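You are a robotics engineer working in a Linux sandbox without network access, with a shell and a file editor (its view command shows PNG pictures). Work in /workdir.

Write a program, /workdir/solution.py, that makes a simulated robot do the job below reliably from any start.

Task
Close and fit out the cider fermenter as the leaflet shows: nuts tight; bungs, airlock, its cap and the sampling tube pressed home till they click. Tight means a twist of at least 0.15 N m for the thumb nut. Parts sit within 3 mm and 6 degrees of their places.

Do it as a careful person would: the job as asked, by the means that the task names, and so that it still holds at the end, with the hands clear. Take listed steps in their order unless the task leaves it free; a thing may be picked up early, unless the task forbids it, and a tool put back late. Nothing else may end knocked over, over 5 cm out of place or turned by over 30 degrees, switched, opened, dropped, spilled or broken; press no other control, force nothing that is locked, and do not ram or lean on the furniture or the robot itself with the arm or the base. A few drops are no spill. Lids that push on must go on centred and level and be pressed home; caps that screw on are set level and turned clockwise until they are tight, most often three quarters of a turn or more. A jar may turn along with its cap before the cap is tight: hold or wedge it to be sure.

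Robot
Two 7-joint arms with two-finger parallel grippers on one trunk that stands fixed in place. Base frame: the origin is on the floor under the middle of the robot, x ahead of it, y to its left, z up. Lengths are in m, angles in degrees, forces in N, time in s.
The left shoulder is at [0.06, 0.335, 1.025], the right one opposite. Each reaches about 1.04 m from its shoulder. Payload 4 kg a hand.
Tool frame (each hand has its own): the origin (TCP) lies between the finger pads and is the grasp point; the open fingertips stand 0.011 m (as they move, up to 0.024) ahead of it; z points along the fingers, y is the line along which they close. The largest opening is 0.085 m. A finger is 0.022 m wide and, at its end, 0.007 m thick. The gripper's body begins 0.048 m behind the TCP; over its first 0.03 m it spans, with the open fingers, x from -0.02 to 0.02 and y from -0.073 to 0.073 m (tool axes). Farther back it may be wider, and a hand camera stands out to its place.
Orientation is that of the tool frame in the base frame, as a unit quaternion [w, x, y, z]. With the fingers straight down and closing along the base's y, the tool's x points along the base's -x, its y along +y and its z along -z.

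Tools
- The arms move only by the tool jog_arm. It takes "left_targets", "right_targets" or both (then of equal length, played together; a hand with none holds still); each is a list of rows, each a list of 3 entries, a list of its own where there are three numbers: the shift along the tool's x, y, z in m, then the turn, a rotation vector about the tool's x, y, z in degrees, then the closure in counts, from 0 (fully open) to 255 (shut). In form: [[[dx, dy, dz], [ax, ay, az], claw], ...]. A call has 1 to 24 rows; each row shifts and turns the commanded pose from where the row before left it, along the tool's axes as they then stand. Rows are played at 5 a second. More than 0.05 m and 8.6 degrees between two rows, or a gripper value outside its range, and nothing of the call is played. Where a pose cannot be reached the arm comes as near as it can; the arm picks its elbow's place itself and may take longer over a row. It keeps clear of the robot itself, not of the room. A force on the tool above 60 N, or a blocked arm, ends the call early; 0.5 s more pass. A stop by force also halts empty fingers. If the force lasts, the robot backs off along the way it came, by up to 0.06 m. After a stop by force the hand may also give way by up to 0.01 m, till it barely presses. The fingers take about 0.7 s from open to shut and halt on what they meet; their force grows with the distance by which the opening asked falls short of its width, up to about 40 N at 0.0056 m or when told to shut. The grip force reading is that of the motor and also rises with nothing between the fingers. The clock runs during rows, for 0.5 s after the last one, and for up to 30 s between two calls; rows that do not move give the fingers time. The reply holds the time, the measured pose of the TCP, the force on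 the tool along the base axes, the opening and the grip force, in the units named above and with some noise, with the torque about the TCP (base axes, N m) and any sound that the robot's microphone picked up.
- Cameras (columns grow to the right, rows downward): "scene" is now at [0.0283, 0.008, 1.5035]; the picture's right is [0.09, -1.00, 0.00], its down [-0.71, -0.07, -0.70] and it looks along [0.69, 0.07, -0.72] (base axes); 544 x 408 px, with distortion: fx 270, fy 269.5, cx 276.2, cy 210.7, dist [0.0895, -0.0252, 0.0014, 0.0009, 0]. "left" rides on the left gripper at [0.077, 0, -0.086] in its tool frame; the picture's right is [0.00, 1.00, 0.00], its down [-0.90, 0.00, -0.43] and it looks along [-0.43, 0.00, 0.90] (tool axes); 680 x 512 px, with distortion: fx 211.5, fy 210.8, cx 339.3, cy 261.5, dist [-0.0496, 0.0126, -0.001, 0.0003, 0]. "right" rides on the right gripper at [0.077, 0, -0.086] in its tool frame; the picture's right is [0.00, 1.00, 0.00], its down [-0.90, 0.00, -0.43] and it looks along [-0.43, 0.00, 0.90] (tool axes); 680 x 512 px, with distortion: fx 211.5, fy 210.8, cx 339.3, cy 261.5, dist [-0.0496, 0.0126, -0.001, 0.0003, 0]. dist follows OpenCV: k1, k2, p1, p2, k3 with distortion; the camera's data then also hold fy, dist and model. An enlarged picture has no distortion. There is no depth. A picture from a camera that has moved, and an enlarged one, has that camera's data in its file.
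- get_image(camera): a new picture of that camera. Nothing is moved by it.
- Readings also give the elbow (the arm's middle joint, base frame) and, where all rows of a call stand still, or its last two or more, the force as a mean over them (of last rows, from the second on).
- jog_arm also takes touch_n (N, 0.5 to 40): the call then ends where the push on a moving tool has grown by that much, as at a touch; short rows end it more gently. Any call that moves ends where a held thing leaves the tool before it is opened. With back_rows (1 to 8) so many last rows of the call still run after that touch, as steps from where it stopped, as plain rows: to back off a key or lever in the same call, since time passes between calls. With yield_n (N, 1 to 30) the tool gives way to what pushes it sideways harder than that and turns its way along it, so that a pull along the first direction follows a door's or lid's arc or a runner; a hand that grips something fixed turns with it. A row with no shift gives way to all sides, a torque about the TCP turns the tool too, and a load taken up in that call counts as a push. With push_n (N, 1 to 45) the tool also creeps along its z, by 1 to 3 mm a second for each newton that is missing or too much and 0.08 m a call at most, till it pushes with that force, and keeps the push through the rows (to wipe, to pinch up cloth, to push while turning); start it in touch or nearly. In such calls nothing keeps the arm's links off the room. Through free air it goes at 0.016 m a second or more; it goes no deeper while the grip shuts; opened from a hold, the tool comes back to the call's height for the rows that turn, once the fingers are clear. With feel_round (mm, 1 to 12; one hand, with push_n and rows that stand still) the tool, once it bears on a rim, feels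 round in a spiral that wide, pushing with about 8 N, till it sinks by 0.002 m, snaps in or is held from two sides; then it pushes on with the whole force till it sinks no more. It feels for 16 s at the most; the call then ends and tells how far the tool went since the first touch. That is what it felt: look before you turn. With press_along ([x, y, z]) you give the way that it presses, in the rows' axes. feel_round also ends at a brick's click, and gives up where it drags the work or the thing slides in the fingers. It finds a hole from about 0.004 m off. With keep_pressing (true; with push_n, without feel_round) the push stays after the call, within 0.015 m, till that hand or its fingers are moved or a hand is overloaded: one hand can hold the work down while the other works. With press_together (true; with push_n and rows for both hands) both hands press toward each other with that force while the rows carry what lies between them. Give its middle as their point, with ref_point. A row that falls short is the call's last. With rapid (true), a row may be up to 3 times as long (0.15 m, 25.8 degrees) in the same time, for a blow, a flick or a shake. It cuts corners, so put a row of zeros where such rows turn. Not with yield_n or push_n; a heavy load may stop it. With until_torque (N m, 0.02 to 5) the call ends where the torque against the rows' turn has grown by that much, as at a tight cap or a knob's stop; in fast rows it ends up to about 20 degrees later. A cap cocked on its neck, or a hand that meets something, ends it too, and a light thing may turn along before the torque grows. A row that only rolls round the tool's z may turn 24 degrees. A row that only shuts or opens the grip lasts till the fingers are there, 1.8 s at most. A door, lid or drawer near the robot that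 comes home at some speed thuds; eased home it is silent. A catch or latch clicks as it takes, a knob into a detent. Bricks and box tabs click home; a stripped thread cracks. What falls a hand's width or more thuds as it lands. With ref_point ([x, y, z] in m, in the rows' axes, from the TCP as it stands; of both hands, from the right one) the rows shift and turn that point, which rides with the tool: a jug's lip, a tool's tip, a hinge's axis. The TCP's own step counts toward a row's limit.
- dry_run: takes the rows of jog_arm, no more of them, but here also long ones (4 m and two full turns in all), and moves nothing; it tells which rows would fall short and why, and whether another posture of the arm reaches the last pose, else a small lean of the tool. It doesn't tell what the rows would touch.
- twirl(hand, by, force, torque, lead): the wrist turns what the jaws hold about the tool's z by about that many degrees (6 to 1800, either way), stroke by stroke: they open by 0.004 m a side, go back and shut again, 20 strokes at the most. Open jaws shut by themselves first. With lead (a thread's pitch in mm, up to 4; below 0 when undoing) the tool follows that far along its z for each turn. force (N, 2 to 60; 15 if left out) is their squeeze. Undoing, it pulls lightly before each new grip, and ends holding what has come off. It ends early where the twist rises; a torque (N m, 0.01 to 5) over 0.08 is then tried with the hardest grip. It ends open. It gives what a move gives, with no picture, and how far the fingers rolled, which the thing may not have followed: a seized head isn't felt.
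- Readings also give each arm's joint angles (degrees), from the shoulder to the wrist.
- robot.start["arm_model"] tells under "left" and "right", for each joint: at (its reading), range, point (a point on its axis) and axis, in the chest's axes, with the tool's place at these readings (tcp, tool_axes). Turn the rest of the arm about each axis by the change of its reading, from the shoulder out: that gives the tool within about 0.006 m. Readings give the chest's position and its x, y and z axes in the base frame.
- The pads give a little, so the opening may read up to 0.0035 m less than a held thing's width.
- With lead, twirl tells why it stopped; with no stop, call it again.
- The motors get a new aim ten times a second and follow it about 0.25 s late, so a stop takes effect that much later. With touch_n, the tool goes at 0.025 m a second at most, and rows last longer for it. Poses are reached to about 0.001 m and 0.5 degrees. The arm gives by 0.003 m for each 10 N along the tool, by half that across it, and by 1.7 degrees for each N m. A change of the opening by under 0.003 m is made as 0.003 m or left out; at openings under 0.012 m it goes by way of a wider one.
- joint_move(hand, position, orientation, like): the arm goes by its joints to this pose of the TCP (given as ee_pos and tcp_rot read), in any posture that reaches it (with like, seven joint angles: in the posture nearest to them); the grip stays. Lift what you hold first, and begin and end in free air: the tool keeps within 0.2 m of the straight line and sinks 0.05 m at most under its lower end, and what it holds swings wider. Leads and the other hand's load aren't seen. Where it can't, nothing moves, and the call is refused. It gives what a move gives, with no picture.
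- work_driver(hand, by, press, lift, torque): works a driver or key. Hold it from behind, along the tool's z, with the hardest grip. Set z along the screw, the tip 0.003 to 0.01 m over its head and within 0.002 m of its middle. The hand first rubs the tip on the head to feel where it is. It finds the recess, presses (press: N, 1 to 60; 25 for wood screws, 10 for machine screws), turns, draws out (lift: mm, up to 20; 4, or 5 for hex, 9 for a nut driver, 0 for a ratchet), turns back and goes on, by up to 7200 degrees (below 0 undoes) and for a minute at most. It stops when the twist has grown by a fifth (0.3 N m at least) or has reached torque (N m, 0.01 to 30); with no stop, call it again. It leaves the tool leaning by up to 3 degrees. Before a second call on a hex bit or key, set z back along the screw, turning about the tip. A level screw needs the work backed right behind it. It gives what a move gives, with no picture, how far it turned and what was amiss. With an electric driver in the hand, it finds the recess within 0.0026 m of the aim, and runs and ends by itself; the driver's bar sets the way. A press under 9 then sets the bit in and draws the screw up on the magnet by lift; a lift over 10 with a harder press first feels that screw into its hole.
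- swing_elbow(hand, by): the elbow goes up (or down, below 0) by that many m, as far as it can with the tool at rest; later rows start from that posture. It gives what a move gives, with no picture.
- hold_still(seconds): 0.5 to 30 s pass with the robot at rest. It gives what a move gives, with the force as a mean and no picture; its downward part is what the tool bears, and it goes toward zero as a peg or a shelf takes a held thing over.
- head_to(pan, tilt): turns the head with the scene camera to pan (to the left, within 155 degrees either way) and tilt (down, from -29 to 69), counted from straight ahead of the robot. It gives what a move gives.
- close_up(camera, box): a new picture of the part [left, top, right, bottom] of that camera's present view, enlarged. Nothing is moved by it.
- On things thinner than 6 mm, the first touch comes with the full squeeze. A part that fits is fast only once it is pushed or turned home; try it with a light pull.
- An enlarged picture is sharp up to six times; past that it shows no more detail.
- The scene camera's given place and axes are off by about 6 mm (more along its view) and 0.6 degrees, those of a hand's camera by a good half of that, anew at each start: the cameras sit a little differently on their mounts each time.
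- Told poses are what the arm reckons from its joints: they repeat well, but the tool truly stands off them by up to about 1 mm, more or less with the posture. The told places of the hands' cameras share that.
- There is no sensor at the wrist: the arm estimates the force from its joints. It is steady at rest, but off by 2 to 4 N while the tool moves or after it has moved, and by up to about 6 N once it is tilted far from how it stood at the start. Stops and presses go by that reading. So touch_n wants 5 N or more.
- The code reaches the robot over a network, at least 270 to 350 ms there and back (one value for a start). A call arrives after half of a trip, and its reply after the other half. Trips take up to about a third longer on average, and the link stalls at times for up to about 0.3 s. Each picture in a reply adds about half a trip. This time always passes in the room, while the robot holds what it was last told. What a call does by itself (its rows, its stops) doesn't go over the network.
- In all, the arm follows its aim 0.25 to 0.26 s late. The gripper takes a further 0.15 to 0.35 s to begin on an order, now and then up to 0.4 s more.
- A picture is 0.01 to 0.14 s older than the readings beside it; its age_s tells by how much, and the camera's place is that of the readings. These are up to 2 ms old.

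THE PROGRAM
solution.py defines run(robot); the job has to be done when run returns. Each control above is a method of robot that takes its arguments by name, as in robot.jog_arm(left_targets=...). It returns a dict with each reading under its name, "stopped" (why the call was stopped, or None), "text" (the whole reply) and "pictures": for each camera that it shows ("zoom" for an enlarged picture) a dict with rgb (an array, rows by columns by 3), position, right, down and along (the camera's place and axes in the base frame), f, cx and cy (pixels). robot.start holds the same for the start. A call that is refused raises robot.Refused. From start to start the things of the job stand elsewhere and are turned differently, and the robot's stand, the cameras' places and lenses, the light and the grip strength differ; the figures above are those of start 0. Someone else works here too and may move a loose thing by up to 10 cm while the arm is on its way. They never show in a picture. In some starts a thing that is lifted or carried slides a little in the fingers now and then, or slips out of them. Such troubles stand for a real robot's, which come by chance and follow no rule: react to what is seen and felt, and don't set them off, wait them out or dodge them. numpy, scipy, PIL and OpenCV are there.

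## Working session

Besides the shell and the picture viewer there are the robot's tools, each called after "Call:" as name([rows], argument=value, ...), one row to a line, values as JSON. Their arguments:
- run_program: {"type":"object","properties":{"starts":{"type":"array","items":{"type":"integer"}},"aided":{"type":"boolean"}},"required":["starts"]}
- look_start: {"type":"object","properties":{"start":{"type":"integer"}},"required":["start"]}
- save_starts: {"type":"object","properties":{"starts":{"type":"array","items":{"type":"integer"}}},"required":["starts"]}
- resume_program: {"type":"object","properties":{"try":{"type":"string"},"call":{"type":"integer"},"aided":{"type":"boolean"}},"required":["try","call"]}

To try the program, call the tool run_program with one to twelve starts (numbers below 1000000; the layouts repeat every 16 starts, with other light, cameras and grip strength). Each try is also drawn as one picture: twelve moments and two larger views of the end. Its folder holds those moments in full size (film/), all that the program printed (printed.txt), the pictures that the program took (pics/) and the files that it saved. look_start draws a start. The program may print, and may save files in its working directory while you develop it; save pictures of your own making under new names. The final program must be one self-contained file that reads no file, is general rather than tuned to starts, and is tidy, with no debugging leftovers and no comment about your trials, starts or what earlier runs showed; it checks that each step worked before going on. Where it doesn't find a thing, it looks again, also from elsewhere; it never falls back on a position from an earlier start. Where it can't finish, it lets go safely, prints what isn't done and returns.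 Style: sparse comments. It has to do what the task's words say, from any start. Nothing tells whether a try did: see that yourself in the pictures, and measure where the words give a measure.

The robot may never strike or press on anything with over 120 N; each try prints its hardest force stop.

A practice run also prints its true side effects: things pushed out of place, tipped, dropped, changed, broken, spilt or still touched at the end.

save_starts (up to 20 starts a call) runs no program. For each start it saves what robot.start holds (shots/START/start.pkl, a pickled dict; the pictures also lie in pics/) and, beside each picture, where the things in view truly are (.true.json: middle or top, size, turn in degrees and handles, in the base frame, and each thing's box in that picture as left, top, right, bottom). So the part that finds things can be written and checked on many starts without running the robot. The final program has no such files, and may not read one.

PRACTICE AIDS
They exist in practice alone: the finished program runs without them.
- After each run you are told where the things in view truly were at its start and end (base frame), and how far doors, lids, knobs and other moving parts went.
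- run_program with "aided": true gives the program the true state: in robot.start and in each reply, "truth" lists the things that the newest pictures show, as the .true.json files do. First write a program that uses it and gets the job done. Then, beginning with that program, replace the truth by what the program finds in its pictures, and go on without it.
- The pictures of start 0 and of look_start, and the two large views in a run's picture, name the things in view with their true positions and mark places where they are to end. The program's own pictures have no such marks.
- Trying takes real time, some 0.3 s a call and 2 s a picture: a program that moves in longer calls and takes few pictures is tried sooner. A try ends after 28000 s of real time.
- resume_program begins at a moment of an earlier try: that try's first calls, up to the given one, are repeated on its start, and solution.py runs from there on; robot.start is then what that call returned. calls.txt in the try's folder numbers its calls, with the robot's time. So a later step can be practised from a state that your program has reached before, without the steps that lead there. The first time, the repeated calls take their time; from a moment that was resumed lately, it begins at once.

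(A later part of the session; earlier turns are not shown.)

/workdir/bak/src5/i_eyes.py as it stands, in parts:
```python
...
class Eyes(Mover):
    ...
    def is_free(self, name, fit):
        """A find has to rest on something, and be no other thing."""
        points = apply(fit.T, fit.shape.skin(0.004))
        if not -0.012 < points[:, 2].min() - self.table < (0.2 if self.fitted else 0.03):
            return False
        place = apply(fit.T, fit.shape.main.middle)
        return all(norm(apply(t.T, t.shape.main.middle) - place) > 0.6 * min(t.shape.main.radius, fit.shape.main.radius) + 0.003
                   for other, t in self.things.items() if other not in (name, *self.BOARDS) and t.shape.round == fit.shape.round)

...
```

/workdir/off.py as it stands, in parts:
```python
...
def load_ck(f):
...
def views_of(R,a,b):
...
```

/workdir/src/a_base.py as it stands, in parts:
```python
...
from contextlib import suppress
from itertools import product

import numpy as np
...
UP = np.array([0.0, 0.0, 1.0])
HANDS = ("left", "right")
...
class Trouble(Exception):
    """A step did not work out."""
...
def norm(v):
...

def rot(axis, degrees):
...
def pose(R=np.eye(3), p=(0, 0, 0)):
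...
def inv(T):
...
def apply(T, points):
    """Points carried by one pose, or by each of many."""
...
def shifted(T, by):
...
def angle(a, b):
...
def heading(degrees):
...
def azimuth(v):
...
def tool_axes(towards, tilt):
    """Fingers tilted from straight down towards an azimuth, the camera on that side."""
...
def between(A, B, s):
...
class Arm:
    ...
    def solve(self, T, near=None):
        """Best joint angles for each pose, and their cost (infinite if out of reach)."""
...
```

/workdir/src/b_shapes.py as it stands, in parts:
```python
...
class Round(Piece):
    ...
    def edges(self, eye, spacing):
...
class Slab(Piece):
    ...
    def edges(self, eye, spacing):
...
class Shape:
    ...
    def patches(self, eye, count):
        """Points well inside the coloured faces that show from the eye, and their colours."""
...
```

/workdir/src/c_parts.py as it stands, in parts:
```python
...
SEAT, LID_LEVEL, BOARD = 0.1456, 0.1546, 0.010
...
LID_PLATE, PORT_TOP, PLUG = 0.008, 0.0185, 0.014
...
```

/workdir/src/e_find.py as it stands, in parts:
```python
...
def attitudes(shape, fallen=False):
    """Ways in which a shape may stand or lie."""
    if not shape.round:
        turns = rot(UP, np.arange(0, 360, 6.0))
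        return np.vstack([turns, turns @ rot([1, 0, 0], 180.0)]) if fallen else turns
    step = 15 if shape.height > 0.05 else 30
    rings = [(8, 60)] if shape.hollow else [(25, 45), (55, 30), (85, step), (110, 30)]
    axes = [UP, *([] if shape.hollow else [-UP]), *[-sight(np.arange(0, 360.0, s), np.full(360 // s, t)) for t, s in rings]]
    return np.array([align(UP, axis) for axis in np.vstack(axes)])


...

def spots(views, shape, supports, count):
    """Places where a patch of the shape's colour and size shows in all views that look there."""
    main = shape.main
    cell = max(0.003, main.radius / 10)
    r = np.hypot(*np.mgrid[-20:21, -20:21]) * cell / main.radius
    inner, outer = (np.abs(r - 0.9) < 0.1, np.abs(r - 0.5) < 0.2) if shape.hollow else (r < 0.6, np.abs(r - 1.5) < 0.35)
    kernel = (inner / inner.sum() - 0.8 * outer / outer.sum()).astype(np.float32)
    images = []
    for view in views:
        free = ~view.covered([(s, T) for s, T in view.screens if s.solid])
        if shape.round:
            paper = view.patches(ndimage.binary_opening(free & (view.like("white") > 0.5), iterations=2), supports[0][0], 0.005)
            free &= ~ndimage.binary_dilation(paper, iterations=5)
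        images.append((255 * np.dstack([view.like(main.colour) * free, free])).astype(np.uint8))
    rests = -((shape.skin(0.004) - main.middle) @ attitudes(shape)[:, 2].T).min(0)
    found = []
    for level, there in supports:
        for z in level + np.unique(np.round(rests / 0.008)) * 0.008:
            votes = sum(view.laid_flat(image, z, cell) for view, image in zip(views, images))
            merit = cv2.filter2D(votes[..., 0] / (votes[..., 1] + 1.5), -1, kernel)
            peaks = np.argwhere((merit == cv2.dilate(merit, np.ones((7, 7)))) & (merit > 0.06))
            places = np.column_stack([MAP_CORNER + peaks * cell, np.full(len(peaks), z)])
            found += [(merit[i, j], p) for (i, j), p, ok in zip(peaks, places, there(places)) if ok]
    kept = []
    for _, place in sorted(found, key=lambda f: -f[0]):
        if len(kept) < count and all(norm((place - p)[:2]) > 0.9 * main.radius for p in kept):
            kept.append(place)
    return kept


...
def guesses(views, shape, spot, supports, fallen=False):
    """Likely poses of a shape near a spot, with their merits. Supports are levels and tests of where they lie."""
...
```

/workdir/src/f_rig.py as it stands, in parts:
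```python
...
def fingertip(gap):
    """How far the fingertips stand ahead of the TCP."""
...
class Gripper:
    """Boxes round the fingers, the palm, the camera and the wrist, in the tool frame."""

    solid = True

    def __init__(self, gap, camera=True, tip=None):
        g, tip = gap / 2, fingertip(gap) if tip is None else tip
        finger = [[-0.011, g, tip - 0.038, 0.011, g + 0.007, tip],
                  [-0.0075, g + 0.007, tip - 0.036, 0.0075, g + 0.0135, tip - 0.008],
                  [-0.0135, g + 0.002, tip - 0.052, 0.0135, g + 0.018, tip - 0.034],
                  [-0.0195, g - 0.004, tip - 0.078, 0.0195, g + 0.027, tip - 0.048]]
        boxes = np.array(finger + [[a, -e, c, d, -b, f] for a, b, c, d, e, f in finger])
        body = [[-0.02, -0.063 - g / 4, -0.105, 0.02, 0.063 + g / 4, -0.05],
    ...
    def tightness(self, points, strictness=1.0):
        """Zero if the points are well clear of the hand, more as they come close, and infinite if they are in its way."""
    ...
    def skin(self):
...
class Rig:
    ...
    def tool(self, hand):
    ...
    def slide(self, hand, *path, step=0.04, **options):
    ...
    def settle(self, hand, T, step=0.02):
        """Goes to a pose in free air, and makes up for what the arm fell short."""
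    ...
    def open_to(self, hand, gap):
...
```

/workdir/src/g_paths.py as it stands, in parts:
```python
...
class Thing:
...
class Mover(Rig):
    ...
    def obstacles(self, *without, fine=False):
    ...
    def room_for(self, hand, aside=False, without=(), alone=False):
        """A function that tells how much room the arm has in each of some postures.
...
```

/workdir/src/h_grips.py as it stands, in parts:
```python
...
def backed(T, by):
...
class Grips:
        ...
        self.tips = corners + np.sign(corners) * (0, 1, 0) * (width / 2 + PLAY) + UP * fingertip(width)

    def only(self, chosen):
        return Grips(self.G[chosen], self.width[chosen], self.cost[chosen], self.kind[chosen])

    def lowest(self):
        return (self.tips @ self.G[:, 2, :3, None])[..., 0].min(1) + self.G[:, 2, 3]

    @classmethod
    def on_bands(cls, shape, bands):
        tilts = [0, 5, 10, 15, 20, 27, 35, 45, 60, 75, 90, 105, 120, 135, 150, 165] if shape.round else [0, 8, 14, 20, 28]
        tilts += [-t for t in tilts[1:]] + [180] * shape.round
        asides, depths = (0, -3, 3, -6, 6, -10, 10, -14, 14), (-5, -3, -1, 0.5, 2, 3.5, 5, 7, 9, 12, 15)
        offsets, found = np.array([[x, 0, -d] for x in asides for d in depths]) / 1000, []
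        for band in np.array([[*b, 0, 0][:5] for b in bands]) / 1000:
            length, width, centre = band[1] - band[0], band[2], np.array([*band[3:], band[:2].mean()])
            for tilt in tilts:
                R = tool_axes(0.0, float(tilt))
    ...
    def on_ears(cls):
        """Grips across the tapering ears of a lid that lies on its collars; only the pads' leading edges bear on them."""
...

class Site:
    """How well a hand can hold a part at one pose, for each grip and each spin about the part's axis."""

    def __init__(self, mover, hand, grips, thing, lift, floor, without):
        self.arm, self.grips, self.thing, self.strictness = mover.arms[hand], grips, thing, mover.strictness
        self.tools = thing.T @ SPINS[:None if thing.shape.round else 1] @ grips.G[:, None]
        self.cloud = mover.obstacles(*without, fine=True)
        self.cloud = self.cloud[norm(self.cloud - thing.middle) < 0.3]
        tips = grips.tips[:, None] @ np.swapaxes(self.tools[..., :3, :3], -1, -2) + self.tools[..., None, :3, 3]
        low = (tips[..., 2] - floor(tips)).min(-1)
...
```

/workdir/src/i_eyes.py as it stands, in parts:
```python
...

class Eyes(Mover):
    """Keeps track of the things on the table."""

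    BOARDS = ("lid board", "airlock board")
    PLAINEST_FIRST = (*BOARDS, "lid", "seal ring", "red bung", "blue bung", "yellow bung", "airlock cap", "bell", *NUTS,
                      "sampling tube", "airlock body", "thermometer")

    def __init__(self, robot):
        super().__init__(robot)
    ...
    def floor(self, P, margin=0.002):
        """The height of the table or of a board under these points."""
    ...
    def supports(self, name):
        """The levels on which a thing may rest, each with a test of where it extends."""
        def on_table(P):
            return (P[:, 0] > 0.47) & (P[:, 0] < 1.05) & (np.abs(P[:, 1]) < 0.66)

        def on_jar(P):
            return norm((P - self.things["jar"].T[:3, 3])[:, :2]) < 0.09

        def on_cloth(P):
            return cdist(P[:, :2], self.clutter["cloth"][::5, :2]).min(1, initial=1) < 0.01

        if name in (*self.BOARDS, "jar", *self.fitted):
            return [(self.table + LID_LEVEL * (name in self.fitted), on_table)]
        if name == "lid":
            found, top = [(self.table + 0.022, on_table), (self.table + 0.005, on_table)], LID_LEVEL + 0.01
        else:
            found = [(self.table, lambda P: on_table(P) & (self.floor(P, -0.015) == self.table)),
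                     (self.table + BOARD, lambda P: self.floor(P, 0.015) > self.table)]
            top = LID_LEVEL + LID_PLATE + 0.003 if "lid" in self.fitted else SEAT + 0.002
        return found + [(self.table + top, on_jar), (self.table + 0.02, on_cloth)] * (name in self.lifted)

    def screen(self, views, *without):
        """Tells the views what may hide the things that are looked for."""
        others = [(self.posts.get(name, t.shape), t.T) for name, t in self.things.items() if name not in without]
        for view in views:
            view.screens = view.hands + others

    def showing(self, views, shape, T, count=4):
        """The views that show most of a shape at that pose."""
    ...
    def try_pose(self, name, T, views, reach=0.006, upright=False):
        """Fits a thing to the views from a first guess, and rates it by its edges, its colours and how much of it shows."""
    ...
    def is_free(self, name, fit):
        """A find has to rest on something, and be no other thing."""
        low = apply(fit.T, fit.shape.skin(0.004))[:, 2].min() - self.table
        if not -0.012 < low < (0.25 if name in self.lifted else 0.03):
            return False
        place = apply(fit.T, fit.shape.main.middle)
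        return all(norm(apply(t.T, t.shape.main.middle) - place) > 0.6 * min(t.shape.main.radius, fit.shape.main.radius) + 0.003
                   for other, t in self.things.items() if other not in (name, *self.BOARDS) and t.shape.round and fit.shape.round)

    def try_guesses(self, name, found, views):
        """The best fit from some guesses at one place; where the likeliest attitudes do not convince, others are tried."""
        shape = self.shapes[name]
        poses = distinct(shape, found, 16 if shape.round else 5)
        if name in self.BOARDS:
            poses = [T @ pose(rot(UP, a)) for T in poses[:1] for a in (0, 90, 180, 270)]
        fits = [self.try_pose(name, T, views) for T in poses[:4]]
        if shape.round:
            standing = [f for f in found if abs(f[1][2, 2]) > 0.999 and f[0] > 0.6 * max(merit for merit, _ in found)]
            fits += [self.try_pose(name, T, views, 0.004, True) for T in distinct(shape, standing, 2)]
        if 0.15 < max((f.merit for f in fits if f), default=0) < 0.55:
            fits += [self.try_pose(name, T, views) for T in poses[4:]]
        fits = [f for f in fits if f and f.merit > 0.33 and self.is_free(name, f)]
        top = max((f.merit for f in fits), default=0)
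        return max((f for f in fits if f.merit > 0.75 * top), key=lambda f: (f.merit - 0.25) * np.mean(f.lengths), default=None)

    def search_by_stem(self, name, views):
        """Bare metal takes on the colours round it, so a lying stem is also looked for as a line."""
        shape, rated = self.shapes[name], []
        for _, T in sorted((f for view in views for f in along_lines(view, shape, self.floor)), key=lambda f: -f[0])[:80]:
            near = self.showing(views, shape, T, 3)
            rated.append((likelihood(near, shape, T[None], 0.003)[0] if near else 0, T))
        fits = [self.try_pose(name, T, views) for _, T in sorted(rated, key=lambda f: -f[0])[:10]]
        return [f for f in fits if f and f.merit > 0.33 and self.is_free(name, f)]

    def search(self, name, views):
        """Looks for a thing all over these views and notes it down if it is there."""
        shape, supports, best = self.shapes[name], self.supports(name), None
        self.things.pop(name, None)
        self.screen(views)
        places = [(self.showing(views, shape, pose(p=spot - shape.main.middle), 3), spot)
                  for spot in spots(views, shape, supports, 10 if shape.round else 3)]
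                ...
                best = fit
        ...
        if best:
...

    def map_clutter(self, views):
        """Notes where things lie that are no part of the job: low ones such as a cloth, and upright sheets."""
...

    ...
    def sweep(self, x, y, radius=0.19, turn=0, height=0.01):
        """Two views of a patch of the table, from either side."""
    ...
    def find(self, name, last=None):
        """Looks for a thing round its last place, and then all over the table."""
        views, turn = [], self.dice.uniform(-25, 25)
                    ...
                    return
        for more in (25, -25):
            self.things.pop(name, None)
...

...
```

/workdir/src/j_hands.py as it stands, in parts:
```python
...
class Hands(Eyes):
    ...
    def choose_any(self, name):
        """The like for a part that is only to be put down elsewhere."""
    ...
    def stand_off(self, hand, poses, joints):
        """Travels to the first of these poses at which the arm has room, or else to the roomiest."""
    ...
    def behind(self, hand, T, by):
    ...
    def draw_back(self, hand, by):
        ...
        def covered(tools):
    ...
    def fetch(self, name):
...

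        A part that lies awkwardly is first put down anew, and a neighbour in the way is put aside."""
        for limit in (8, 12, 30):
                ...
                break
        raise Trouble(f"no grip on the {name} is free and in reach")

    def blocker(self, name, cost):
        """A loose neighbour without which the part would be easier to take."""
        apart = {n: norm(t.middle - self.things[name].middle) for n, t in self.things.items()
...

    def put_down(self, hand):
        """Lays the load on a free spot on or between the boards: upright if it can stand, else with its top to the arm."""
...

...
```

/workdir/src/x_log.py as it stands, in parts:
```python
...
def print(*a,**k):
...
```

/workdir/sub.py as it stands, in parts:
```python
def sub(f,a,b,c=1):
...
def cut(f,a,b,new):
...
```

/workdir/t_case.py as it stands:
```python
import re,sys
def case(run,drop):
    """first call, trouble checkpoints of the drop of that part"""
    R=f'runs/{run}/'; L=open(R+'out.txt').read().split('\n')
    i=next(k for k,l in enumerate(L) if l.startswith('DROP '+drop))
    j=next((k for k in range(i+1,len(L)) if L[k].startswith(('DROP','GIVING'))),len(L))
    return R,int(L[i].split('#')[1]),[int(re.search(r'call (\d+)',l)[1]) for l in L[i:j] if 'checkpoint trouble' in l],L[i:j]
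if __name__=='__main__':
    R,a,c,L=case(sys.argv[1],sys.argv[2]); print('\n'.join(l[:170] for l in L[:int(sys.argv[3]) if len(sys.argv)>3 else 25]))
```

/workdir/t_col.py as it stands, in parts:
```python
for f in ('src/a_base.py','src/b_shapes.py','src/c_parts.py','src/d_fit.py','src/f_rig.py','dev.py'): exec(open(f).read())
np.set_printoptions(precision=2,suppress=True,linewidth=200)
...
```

View /tmp/m.png

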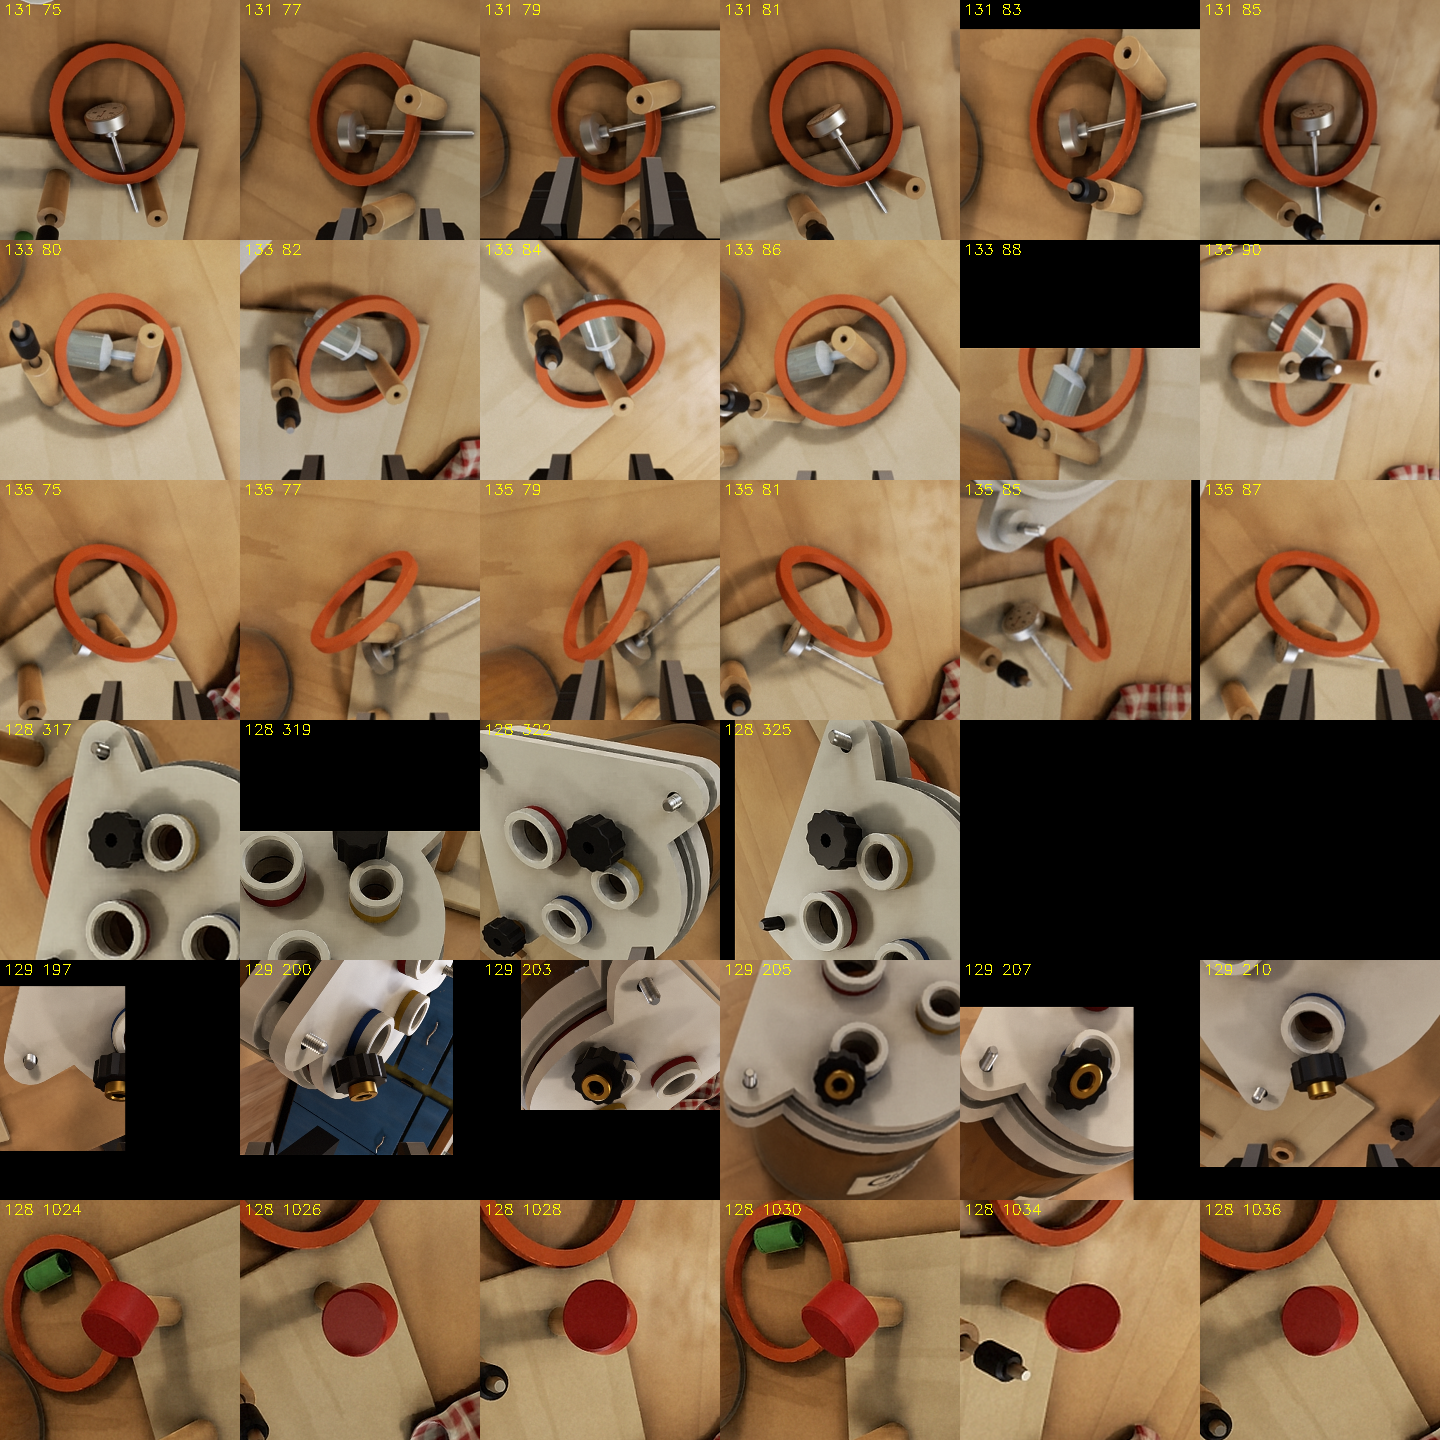

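```bash
cd /workdir && cat sub.py && cat > /tmp/e1.py <<'EOF'
from sub import *
sub('src/a_base.py',"from itertools import product\n","")
s=open('src/h_grips.py').read(); a=s.index('    @classmethod\n    def on_ears'); b=s.index('\nclass Site')
open('bak/on_ears.txt','w').write(s[a:b]); open('src/h_grips.py','w').write(s[:a].rstrip('\n')+'\n\n'+s[b:])
sub('src/e_find.py','''    axes = [UP, *([] if shape.hollow''','''    if fallen:
        rings += [(18, 30), (30, 20), (43, 15), (57, 15), (72, 12), (87, 12)] if shape.hollow else [(145, 45)]
    axes = [UP, *([] if shape.hollow''')
sub('src/e_find.py','''def spots(views, shape, supports, count):
    """Places where a patch of the shape's colour and size shows in all views that look there."""
    main = shape.main
''','''def spots(views, shape, supports, count, fallen=False):
    """Places where a patch of the shape's colour and size shows in all views that look there.

    What has fallen may be tilted, and may lie on the jar."""
    main, ring = shape.main, shape.hollow and not fallen
''')
sub('src/e_find.py',"np.abs(r - 0.5) < 0.2) if shape.hollow else","np.abs(r - 0.5) < 0.2) if ring else")
sub('src/e_find.py','''        free = ~view.covered([(s, T) for s, T in view.screens if s.solid])
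        if shape.round:
''','''        free = ~view.covered([(s, T) for s, T in view.screens if s.solid and (s.round or not fallen)])
        if shape.round and not fallen:
''')
sub('src/e_find.py','''        images.append((255 * np.dstack([view.like(main.colour) * free, free])).astype(np.uint8))
    rests = -((shape.skin(0.004) - main.middle) @ attitudes(shape)[:, 2].T).min(0)
''','''        like = view.like(main.colour) * free
        if shape.hollow and fallen:
            like = view.patches(ndimage.binary_opening(like > 0.5), supports[0][0], 0.0003)
        images.append((255 * np.dstack([like, free])).astype(np.uint8))
    rests = -((shape.skin(0.004) - main.middle) @ attitudes(shape, fallen)[:, 2].T).min(0)
''')
sub('src/f_rig.py',"    solid = True\n","    solid = round = True\n")
EOF
PYTHONPATH=/workdir python3 /tmp/e1.py; grep -n "solid\|\.round\b" src/[a-m]*.py | grep -v "np.round" | cut -c1-170
```

```text
def sub(f,a,b,c=1):
    s=open('/workdir/src/'+f).read(); assert s.count(a)>=1,(f,a); open('/workdir/src/'+f,'w').write(s.replace(a,b) if c==0 else s.replace(a,b,c))
def cut(f,a,b,new):
    s=open('/workdir/src/'+f).read(); i=s.index(a); j=s.index(b,i) if b else len(s); open('/workdir/src/'+f,'w').write(s[:i]+new+s[j:])
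src/b_shapes.py:6:    """A solid made from a plane figure."""
src/b_shapes.py:48:    """A solid of revolution: (radius, height) corners, from its underside outward and up."""
src/b_shapes.py:140:        self.round = all(isinstance(p, Round) and not p.at.any() for p in pieces)
src/b_shapes.py:141:        self.hollow = self.round and self.radius > 3 * self.height
src/b_shapes.py:143:        self.solid = not self.hollow and any(p.colour not in ("wood", None) for p in pieces)
src/b_shapes.py:184:        R = spin(2, np.arctan2(eye[1], eye[0]) * self.round)
src/e_find.py:42:    if not shape.round:
src/e_find.py:66:        free = ~view.covered([(s, T) for s, T in view.screens if s.solid])
src/e_find.py:67:        if shape.round:
src/e_find.py:95:    steps = np.linspace(-1, 1, 9 if shape.round else 13) * main.radius * (0.6 if main.radius < 0.03 else 0.3)
src/e_find.py:109:    if fallen and not shape.round:
src/e_find.py:117:    kept, axes = [], [2] if shape.round else [0, 2]
src/e_find.py:131:        axes = (steps - spins) * tilts + spins * (not shape.round)
src/e_find.py:137:                poses = shifted(np.tile(T, (len(steps), 1, 1)), steps * size * (1, 1, 1 if shape.round or tilts else 0.4))
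src/e_find.py:145:    edges = cv2.Canny(view.rgb, 60, 120) * ~view.covered([(s, T) for s, T in view.screens if s.solid])
src/f_rig.py:13:    solid = True
src/g_paths.py:31:        clouds = [apply(t.T, t.shape.skin(0.002 if fine and t.shape.round else 0.004))
src/h_grips.py:31:        tilts = [0, 5, 10, 15, 20, 27, 35, 45, 60, 75, 90, 105, 120, 135, 150, 165] if shape.round else [0, 8, 14, 20, 28]
src/h_grips.py:32:        tilts += [-t for t in tilts[1:]] + [180] * shape.round
src/h_grips.py:46:                         if contact[k] > 0.004 and inside[k].max() > 0.003 and (shape.round or not offsets[k, 0])]
src/h_grips.py:47:                for spun in pose(p=centre) @ SPINS[:1 if shape.round else None]:
src/h_grips.py:48:                    levers = 0 if shape.round else 25 * abs((shape.middle * (1, 0.5, 1) - centre) @ spun[:3, 0])
src/h_grips.py:72:        self.tools = thing.T @ SPINS[:None if thing.shape.round else 1] @ grips.G[:, None]
src/i_eyes.py:63:        views = self.showing(views, shape, T, 4 if shape.round else 6)
src/i_eyes.py:66:        tilts = not upright and (shape.round or name in self.lifted)
src/i_eyes.py:68:        ties = doubt(0.005, 15 if tilts else 1 if name in self.fittings else 0.1, 0.1 if shape.round else 3, T[:3, :3])
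src/i_eyes.py:86:                   for other, t in self.things.items() if other not in (name, *self.BOARDS) and t.shape.round and fit.shape.round)
src/i_eyes.py:91:        poses = distinct(shape, found, 16 if shape.round else 5)
src/i_eyes.py:95:        if shape.round:
src/i_eyes.py:119:                  for spot in spots(views, shape, supports, 10 if shape.round else 3)]
src/i_eyes.py:139:            free = ~view.covered([(s, T) for s, T in view.screens if s.solid])
src/j_hands.py:81:        if min(o[0] for o in options) > 7 and self.shapes[name].round:
src/j_hands.py:131:            ties[3:, 3:] = doubt(1, tilt, 0.1 if shape.round else 1.5, thing.T[:3, :3])[3:, 3:]
src/j_hands.py:253:        tips = [90] if shape.height > 0.05 else [0, 90, 180] if shape.round and not shape.hollow else [0]
src/k_place.py:45:        if load.shape.round:
src/k_place.py:55:        return norm(shift[:2]), shift[2], angle(off[:3, 2], UP) if shape.round else np.degrees(norm(rotvec(off[:3, :3])))
src/k_place.py:191:        edges = np.column_stack([-min(gap, 0.011) * np.sign(R[:, 2, 0].round(3)), 0 * tilts, 0 * tilts + fingertip(gap)])
src/k_place.py:250:            ties = doubt(shift, tilt, 0.1 if shape.round else tilt / 3)Traceback (most recent call last):
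  File "/tmp/e1.py", line 2, in <module>
    sub('src/a_base.py',"from itertools import product\n","")
    ~~~^^^^^^^^^^^^^^^^^^^^^^^^^^^^^^^^^^^^^^^^^^^^^^^^^^^^^^
  File "/workdir/sub.py", line 2, in sub
    s=open('/workdir/src/'+f).read(); assert s.count(a)>=1,(f,a); open('/workdir/src/'+f,'w').write(s.replace(a,b) if c==0 else s.replace(a,b,c))
      ~~~~^^^^^^^^^^^^^^^^^^^
FileNotFoundError: [Errno 2] No such file or directory: '/workdir/src/src/a_base.py'
```

```bash
cd /workdir && sed -i "s#sub('src/#sub('#g; /f_rig.py/d; s#s.solid and (s.round or not fallen)#s.solid and (not fallen or isinstance(s, Gripper) or s.round)#" /tmp/e1.py && cat >> /tmp/e1.py <<'EOF'
cut('i_eyes.py','''        if name == "lid":
            found, top''','    def screen(','''        if name == "lid":
            return [(self.table + 0.022, on_table), (self.table + 0.005, on_table)]
        return [(self.table, lambda P: on_table(P) & (self.floor(P, -0.015) == self.table)),
                (self.table + BOARD, lambda P: self.floor(P, 0.015) > self.table)]

    def perches(self, name):
        """The like for a thing that has fallen, and may have landed on others."""
        cloud, reach = self.obstacles(name, "sheet")[::3], self.shapes[name].main.radius + 0.005
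        levels = self.table + np.arange(0.025, 0.24, 0.017)
        trees = [cKDTree(cloud[np.abs(cloud[:, 2] - level - 0.005) < 0.015, :2]) for level in levels]
        return [(level, lambda P, tree=tree: tree.query(P[:, :2])[0] < reach) for level, tree in zip(levels, trees) if tree.n]

''')
cut('i_eyes.py','        def on_jar(P):','        if name in (*self.BOARDS, "jar", *self.fitted):','')
cut('i_eyes.py','        place = apply(fit.T, fit.shape.main.middle)\n','    def try_guesses','''        place = apply(fit.T, fit.shape.main.middle)
        alike = [t for t in self.things.values() if t.name != name and all(s.round and s.solid for s in (t.shape, fit.shape))]
        return all(norm(apply(t.T, t.shape.main.middle) - place) > 0.6 * min(t.shape.main.radius, fit.shape.main.radius) + 0.003
                   for t in alike)

    def best_of(self, name, fits):
        """Of the fits that convince, the one that explains the most edges."""
        fits = [f for f in fits if f and f.merit > 0.33 and self.is_free(name, f)]
        top = max((f.merit for f in fits), default=0)
        return max((f for f in fits if f.merit > 0.75 * top), key=lambda f: (f.merit - 0.25) * np.mean(f.lengths), default=None)

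''')
cut('i_eyes.py','''        fits = [f for f in fits if f and f.merit > 0.33 and self.is_free(name, f)]
        top = max((f.merit for f in fits), default=0)
        return max((f for f in fits if f.merit > 0.75 * top), key=lambda f: (f.merit - 0.25) * np.mean(f.lengths), default=None)

    def search_by_stem''','    def search_by_stem','''        return self.best_of(name, fits)

''')
cut('i_eyes.py','    def search(self','    def map_clutter','''    def search_on(self, name, views, supports, fallen=False):
        """The best fit at the likeliest places on these supports."""
        shape, best = self.shapes[name], None
        places = [(self.showing(views, shape, pose(p=spot - shape.main.middle), 3), spot)
                  for spot in spots(views, shape, supports, 10 if shape.round else 3, fallen)]
        places = [(len(near) / (len(near) + 1), guesses(near, shape, spot, supports, fallen)) for near, spot in places if near]
        for _, found in sorted(places, key=lambda p: -p[0] * max((merit for merit, _ in p[1]), default=0))[:4]:
            fit = self.try_guesses(name, found, views)
            if fit and (best is None or fit.merit > best.merit):
                best = fit
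            if best and best.merit > 0.58:
                break
        return best

    def search(self, name, views):
        """Looks for a thing all over these views and notes it down if it is there."""
        self.things.pop(name, None)
        self.screen(views)
        best = self.search_on(name, views, self.supports(name))
        if name == "thermometer" and not (best and best.merit > 0.58):
            best = max(filter(None, [best, *self.search_by_stem(name, views)]), key=lambda f: f.merit, default=None)
        if name in self.lifted and name not in self.fitted:
            best = self.best_of(name, [best, self.search_on(name, views, self.supports(name) + self.perches(name), True)])
            if best and name == "lid":
                twins = [best.T @ pose(rot([0, 1, 0], 180.0), UP * z) for z in (LID_PLATE, PORT_TOP)]
                best = self.best_of(name, [best, *[self.try_pose(name, T, views) for T in twins]])
        if best:
            self.things[name] = Thing(name, self.shapes[name], best.T)
        return best

''')
EOF
PYTHONPATH=/workdir python3 /tmp/e1.py; cat > t_drops.py <<'EOF'
from off import *
import re
from t_case import case
# every drop with a truth line: search in the first views after it
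only=sys.argv[1:]
for s in range(128,136):
    R=f'runs/034_start{s}/'; L=open(R+'out.txt').read().split('\n')
    for i,l in enumerate(L):
        if not l.startswith('DROP'): continue
        name=re.match(r'DROP (.*) from',l)[1]
        if only and not any(o==f'{s}:{name}' or o==name for o in only): continue
        tr=[(np.array(eval(m[1])),float(m[2])) for k in (1,2) for m in [re.match(r'   truth (?!lid board).*(\[.*\]) \S+ (\d+)',L[i+k])] if m]
        c=next((int(m[1]) for x in L[i:] for m in [re.search(r'checkpoint trouble: call (\d+)',x)] if m),None)
        if not tr or c is None or min(t[0][2] for t in tr)<0.7: continue
        g=load_ck(R+f'ck_{c}.pkl'); g.held={h:None for h in HANDS}
        V=views_of(R,c,c+45)
        res=''; t0=time.process_time()
        for n in (2,4,6,len(V)):
            f=g.search(name,V[:n])
            if f and f.merit>0.45 or n==len(V): break
        if f:
            p=apply(f.T,f.shape.middle); t=min(tr,key=lambda t:norm(t[0]-p)); e=(p-t[0])*1000; tilt=angle(f.T[:3,2],UP)
            res=f'm{f.merit:.2f} err {e.round(1)} tilt {tilt:.0f}/{t[1]:.0f}'+(' <<<<' if norm(e)>6 or abs(tilt-t[1])>15 and not(name=='seal ring' and abs(180-tilt-t[1])<15) else '')
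        print(s,name,'views',n,res or 'NOT FOUND <<<<',f'{time.process_time()-t0:.0f}s',flush=True)
EOF
./py t_drops.py "seal ring" lid "first nut" "second nut" "128:airlock cap"
```

```text
128 seal ring views 2 m0.87 err [-0.   0.8 -1.9] tilt 5/5 4s
128 lid views 2 m0.81 err [-0.4  0.2 -0.2] tilt 8/8 8s
128 first nut views 2 m0.68 err [ 0.2 -0.2  0.1] tilt 179/180 2s
128 second nut views 2 m0.48 err [-217.1   40.9 -162.6] tilt 84/0 <<<< 5s
128 airlock cap views 2 m0.81 err [-0.4  0.6  0.1] tilt 45/45 8s
129 seal ring views 2 m0.93 err [-0.2  0.7 -1.9] tilt 0/0 2s
129 first nut views 2 m0.65 err [-0.5 -0.6 -0.7] tilt 135/135 3s
129 second nut views 2 m0.50 err [-1.1 -0.1 -0.8] tilt 44/45 8s
130 seal ring views 2 m0.97 err [ 0.3 -0.3 -0.8] tilt 0/180 2s
130 lid views 2 m0.81 err [-0.9 -0.3  1.2] tilt 8/8 8s
130 first nut views 2 m0.63 err [-0.  -0.9 -1.5] tilt 180/180 2s
130 second nut views 2 m0.61 err [-0.  -1.  -1.5] tilt 50/45 3s
131 seal ring views 2 m0.85 err [-0.  -0.1 -2.7] tilt 9/9 3s
132 seal ring views 2 m0.95 err [ 1.1 -0.6 -2.6] tilt 0/0 2s
132 lid views 2 m0.90 err [0.2 0.1 0.6] tilt 165/165 9s
133 seal ring views 2 m0.84 err [ 0.1  0.1 -1.1] tilt 17/17 4s
133 first nut views 2 m0.63 err [-0.4 -0.6 -3.3] tilt 180/180 2s
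133 second nut views 4 m0.56 err [ 0.3 -0.   0.1] tilt 1/0 14s
134 seal ring views 2 m0.76 err [ 1.1  1.4 -2.8] tilt 7/7 2s
134 lid views 4 m0.75 err [-0.3  0.4 -0.4] tilt 13/13 23s
135 seal ring views 2 m0.76 err [ 0.5 -0.  -2.8] tilt 48/47 3s
135 first nut views 2 m0.58 err [ 1.  12.  -9.6] tilt 0/0 <<<< 3s
135 second nut views 2 m0.72 err [ 0.2 -0.7 -1.2] tilt 179/180 2s
```

```bash
cd /workdir && sed -i 's/f.merit>0.45 or n==len(V)/f.merit>(0.55 if n<6 else 0.45) or n==len(V)/' t_drops.py && ./py t_drops.py "128:second nut" "135:first nut" "129:second nut" "red bung" "blue bung" "yellow bung" "airlock body" bell "airlock cap" thermometer "sampling tube"
```

```text
128 second nut views 4 m0.57 err [0.1 0.4 0.2] tilt 1/0 12s
128 red bung views 2 m0.75 err [-0.  -0.2  0.5] tilt 71/71 2s
128 blue bung views 2 m0.72 err [-0.8 -0.2  1.7] tilt 70/71 2s
128 yellow bung views 2 m0.74 err [ 0.2  0.3 -0.3] tilt 90/90 2s
128 airlock body views 2 m0.73 err [ 0.3 -0.7 -1. ] tilt 90/90 5s
128 bell views 2 m0.73 err [0.4 0.7 0.3] tilt 87/89 2s
128 airlock cap views 2 m0.81 err [-0.4  0.6  0.1] tilt 45/45 8s
128 thermometer views 2 m0.65 err [-0.5 -0.   0.7] tilt 81/81 4s
129 second nut views 4 m0.57 err [-0.9  0.7 -0.6] tilt 45/45 20s
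129 red bung views 2 m0.79 err [ 0.  -0.2 -0.7] tilt 1/0 2s
129 blue bung views 2 m0.75 err [-0.1  0.1  0.3] tilt 70/71 2s
130 red bung views 2 m0.66 err [ 0.8 -0.5 -0.8] tilt 0/0 2s
130 blue bung views 2 m0.67 err [ 0.  -0.6  0.2] tilt 71/71 2s
130 yellow bung views 2 m0.65 err [-0.2 -1.   1.1] tilt 91/90 2s
130 airlock body views 2 m0.69 err [ 0.2 -0.6  0.7] tilt 90/90 1s
130 bell views 2 m0.73 err [-0.5 -0.3 -0.5] tilt 86/89 2s
130 thermometer views 2 m0.64 err [-0.3 -0.4  0.2] tilt 180/180 4s
130 sampling tube views 2 m0.61 err [ 0.2 -0.5  1.2] tilt 0/0 5s
133 red bung views 2 m0.74 err [ 0.5 -0.  -1. ] tilt 90/90 2s
133 blue bung views 2 m0.69 err [-0.6 -0.2  0.5] tilt 70/71 2s
133 yellow bung views 2 m0.69 err [-0.1 -0.8 -0.5] tilt 92/90 2s
133 sampling tube views 6 m0.54 err [-1.4  1.1  1.6] tilt 98/97 20s
133 airlock body views 20 m0.51 err [-0.6 -0.3  1.9] tilt 91/90 55s
133 bell views 2 m0.66 err [-1.2  0.8  0.1] tilt 88/89 1s
133 airlock cap views 2 m0.65 err [ 1.5  0.6 -2.2] tilt 92/90 3s
133 thermometer views 6 m0.53 err [ -540.7 -3754.6   -85.7] tilt 89/169 <<<< 22s
135 first nut views 2 m0.58 err [ 1.  12.  -9.6] tilt 0/0 <<<< 3s
135 red bung views 2 m0.75 err [ 0.8 -0.3 -0.1] tilt 71/71 2s
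135 blue bung views 2 m0.83 err [ 0.1 -0.1  1.1] tilt 180/180 2s
135 yellow bung views 2 m0.70 err [-0.3 -0.1  0.8] tilt 1/0 3s
135 thermometer views 6 m0.49 err [ 0.1 -0.4 -0.8] tilt 74/75 47s
```

```bash
cd /workdir && cat > /tmp/e2.py <<'EOF'
from sub import *
cut('i_eyes.py','''        def on_table(P):''','''        if name in (*self.BOARDS, "jar", *self.fitted):''','')
sub('i_eyes.py','''class Eyes(Mover):''','''def on_table(P):
    return (P[..., 0] > 0.47) & (P[..., 0] < 1.05) & (np.abs(P[..., 1]) < 0.66)


class Eyes(Mover):''')
sub('i_eyes.py','''        low = apply(fit.T, fit.shape.skin(0.004))[:, 2].min() - self.table
        if not -0.012 < low < (0.25 if name in self.lifted else 0.03):
''','''        points = apply(fit.T, fit.shape.skin(0.004))
        if not (-0.012 < points[:, 2].min() - self.table < (0.25 if name in self.lifted else 0.03) and on_table(points).any()):
''')
cut('i_eyes.py','''        """Looks for a thing round its last place''','''        for more in (25, -25):''','''        """Looks for a thing round its last place, on the jar if it may have fallen there, and then all over the table."""
        views, turn, jar = [], self.dice.uniform(-25, 25), self.things["jar"].T[:2, 3]
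        patches = [(*np.clip(last[:2], (0.58, -0.46), (0.88, 0.46)), 0.16, turn + more) for more in (0, 40) if last is not None]
        if name in self.lifted:
            patches.insert(0 if patches and norm(last[:2] - jar) < 0.15 else 2, (*jar, 0.14, turn + 20, SEAT))
        for patch in patches:
            views += self.sweep(*patch)
            fit = views and self.search(name, views)
            if fit and fit.merit > (0.55 if name in self.lifted and patch != patches[-1] else 0.45):
                return
''')
sub('j_hands.py','''        A part that lies awkwardly is first put down anew, and a neighbour in the way is put aside."""''',
'''        A part that lies awkwardly is first put down anew or pushed free, and a neighbour in the way is put aside."""''')
sub('j_hands.py','''            else:
                break
        raise Trouble(f"no grip on the {name} is free and in reach")
''','''            elif not self.shove(name):
                break
        raise Trouble(f"no grip on the {name} is free and in reach")
''')
sub('j_hands.py','''    def put_down(self, hand):''','''    def shoves(self, name):
        """Ways and lengths by which a part can slide to where it is easier to take, the best first."""
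        thing, first, found = self.things[name], self.things[name].T, []
        points, others, steps = thing.points[::3], self.obstacles(name, "cloth"), np.arange(23) * 0.005
        others, far = cKDTree(others[others[:, 2] > self.floor(others) + 0.003]), thing.middle[0] - 0.78
        for way in heading(np.arange(0, 360, 22.5) + self.dice.uniform(0, 22.5)):
            swept = points + steps[:, None, None] * way
            room, sunk = others.query(swept)[0].min(1), (self.floor(swept, 0) - swept[..., 2]).max(1)
            free = (room > min(room[0], 0.004) - 0.002) & (sunk < max(sunk[0], 0) + 0.003) & on_table(swept - 0.06 * way).all(1)
            for length in steps[6::8][np.logical_and.accumulate(free & on_table(swept + 0.06 * way).all(1))[6::8]]:
                thing.T = shifted(first, length * way)
                cost = self.choose_any(name)[0]
                if cost < 12 or (far > 0 and way[0] < -0.7):
                    found.append((min(cost, 12) + 15 * length + 40 * max(far + length * way[0], 0), way, length))
        thing.T = first
        return [f[1:] for f in sorted(found, key=lambda f: f[0])]

    def pushing(self, hand, name, way, length):
        """Cost, first pose, last pose and first posture of shut fingers that push a part that far."""
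        thing, arm, fingers, count = self.things[name], self.arms[hand], Gripper(0.0), 400
        middle, cloud = apply(thing.T, thing.shape.main.middle), self.obstacles(name)
        towards = azimuth(middle - arm.shoulder) + self.dice.uniform(-75, 75, count)
        R = tool_axes(towards, self.dice.uniform(0, 55, count)) @ rot(UP, self.dice.uniform(0, 360, count))
        T = pose(R, middle - R[:, :, 2] * fingertip(0.0))
        floor = max(self.floor(middle + np.linspace(-0.04, length, 9)[:, None] * way, 0.01).max(), thing.points[:, 2].min())
        T[:, 2, 3] += floor + 0.0025 - apply(T, fingers.corners.reshape(-1, 3))[..., 2].min(1)
        joints, cost = arm.solve(shifted(T, -0.03 * way))
        cost += arm.solve(shifted(T, (length + 0.04 * thing.shape.hollow) * way), joints[:, None])[1]
        cost += (angle(R[:, :, 2], -UP) / 40) ** 2 + 1 - np.abs(R[:, :, 1] @ way)
        cost[self.room_for(hand, without=(name,), alone=True)(joints, fingers=False) < 0.003] = np.inf
        steps = np.arange(0 if thing.shape.hollow else -thing.shape.radius - 0.03, 0.07, 0.003)
        for k in np.argsort(cost)[:min(np.isfinite(cost).sum(), 40)]:
            clear = np.array([fingers.tightness(apply(inv(shifted(T[k], s * way)), thing.points)) < np.inf for s in steps])
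            first, last = (shifted(T[k], (steps[clear.argmin()] + s) * way) for s in (-0.007, length + 0.003))
            path = [backed(first, 0.03), *[between(first, last, s) for s in np.linspace(0, 1, 7)]]
            if clear[:2].all() and all(fingers.tightness(apply(inv(P), cloud)) < np.inf for P in path):
                return cost[k], hand, first, last, joints[k]
        return (np.inf,)

    def shove(self, name):
        """Pushes a part on which no grip is free along its support; tells whether there was a way to."""
        for way, length in self.shoves(name)[:10]:
            plan = min((self.pushing(hand, name, way, length) for hand in HANDS), key=lambda p: p[0])
            if plan[0] < np.inf:
                _, hand, first, last, joints = plan
                self.open_to(hand, 0)
                self.stand_off(hand, np.array([backed(first, d) for d in (0.06, 0.08, 0.11, 0.14)]), joints)
                self.settle(hand, self.behind(hand, first, 0.025))
                if not self.slide(hand, first, step=0.003, touch_n=7)["stopped"]:
                    self.slide(hand, last, step=0.003, touch_n=9)
                    self.things[name].T = shifted(self.things[name].T, (self.tool(hand) - first)[:3, 3] * (1, 1, 0))
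                    self.slide(hand, shifted(self.aims[hand], -0.005 * way))
                    self.lifted.add(name)
                self.draw_back(hand, 0.05)
                return True
        return False

    def put_down(self, hand):''')
sub('j_hands.py','''& on_table(swept - 0.06 * way).all(1)
            for length in steps[6::8][np.logical_and.accumulate(free & on_table(swept + 0.06 * way).all(1))[6::8]]:''','''
            for length in steps[6::8][np.logical_and.accumulate(free & on_table(swept + 0.06 * way).all(1))[6::8]]:''')
sub('j_hands.py','0.003) \n','0.003)\n')
EOF
PYTHONPATH=/workdir python3 /tmp/e2.py; cat > t_shove.py <<'EOF'
from off import *
for run,c,name in (('034_start128',114,'seal ring'),('034_start128',832,'yellow bung'),('034_start128',977,'bell'),('034_start133',979,'yellow bung'),('034_start131',1751,'sampling tube')):
    g=load_ck(f'runs/{run}/ck_{c}.pkl'); t0=time.process_time()
    S=g.shoves(name); print(run,name,g.things[name].middle,g.things[name].T[:3,2].round(2),len(S),f'{time.process_time()-t0:.0f}s')
    for way,l in S[:6]:
        t0=time.process_time(); P=[g.pushing(h,name,way,l) for h in HANDS]
        T0=g.things[name].T; g.things[name].T=shifted(T0,way*l); cc=g.choose_any(name)[0]; g.things[name].T=T0
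        print('  ',round(azimuth(way)),l,round(cc,1),[(round(p[0],1),round(angle(p[2][:3,2],-UP)),p[2][:3,3].round(3)) if p[0]<np.inf else None for p in P],f'{time.process_time()-t0:.0f}s')
EOF
./py t_shove.py; ./py t_drops.py "133:thermometer"
```

```text
034_start128 seal ring [ 0.8036 -0.037   0.7487] [-0.02  0.09  1.  ] 11 3s
   -151 0.03 3.0 [None, None] 0s
   -151 0.07 2.5 [None, None] 0s
   52 0.03 2.2 [None, None] 0s
   52 0.07 0.9 [None, None] 0s
   7 0.03 2.7 [None, None] 0s
   29 0.03 2.9 [None, None] 0s
034_start128 yellow bung [0.7029 0.3906 0.7628] [ 0.14 -0.99 -0.  ] 21 6s
   -105 0.03 0.2 [(np.float64(0.1), 1, array([0.712, 0.425, 0.778])), None] 0s
   -83 0.03 0.2 [(np.float64(0.1), 2, array([0.698, 0.424, 0.778])), None] 0s
   -60 0.03 0.2 [None, (np.float64(2.5), 53, array([0.678, 0.396, 0.791]))] 1s
   -38 0.03 0.2 [None, (np.float64(2.4), 52, array([0.676, 0.389, 0.789]))] 1s
   -15 0.03 0.2 [None, None] 1s
   7 0.03 0.2 [None, None] 1s
034_start128 bell [ 0.8369 -0.0281  0.75  ] [-0.3   0.95  0.05] 5 2s
   -166 0.07 inf [None, None] 0s
   172 0.03 inf [None, None] 0s
   -166 0.03 inf [None, None] 0s
   149 0.03 inf [None, None] 0s
   -143 0.03 inf [None, None] 0s
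034_start133 yellow bung [0.6495 0.3926 0.7627] [-0.82  0.57  0.01] 31 8s
   -92 0.03 0.1 [None, None] 1s
   -114 0.03 0.1 [None, (np.float64(2.9), 53, array([0.645, 0.406, 0.793]))] 1s
   -69 0.03 0.1 [None, None] 1s
   -137 0.03 0.1 [(np.float64(0.1), 2, array([0.673, 0.416, 0.778])), (np.float64(2.4), 44, array([0.674, 0.413, 0.779]))] 0s
   -47 0.03 0.1 [None, (np.float64(2.5), 53, array([0.619, 0.397, 0.793]))] 1s
   -24 0.03 0.1 [None, (np.float64(1.3), 42, array([0.611, 0.393, 0.78 ]))] 1s
034_start131 sampling tube [0.9014 0.0775 0.7404] [-0.98 -0.18  0.11] 12 16s
   -172 0.11 inf [None, (np.float64(2.8), 47, array([0.92 , 0.065, 0.766]))] 1s
   166 0.11 inf [None, None] 1s
   -149 0.11 inf [None, (np.float64(2.5), 46, array([0.897, 0.084, 0.765]))] 1s
   143 0.11 inf [(np.float64(1.3), 34, array([0.885, 0.059, 0.766])), None] 1s
   -172 0.07 inf [(np.float64(1.9), 39, array([0.923, 0.091, 0.768])), (np.float64(2.1), 44, array([0.896, 0.063, 0.767]))] 1s
   166 0.07 inf [(np.float64(1.7), 43, array([0.894, 0.074, 0.769])), (np.float64(2.4), 54, array([0.884, 0.046, 0.766]))] 1s
133 thermometer views 14 m0.62 err [ 49. 176. 156.] tilt 0/169 <<<< 40s
```

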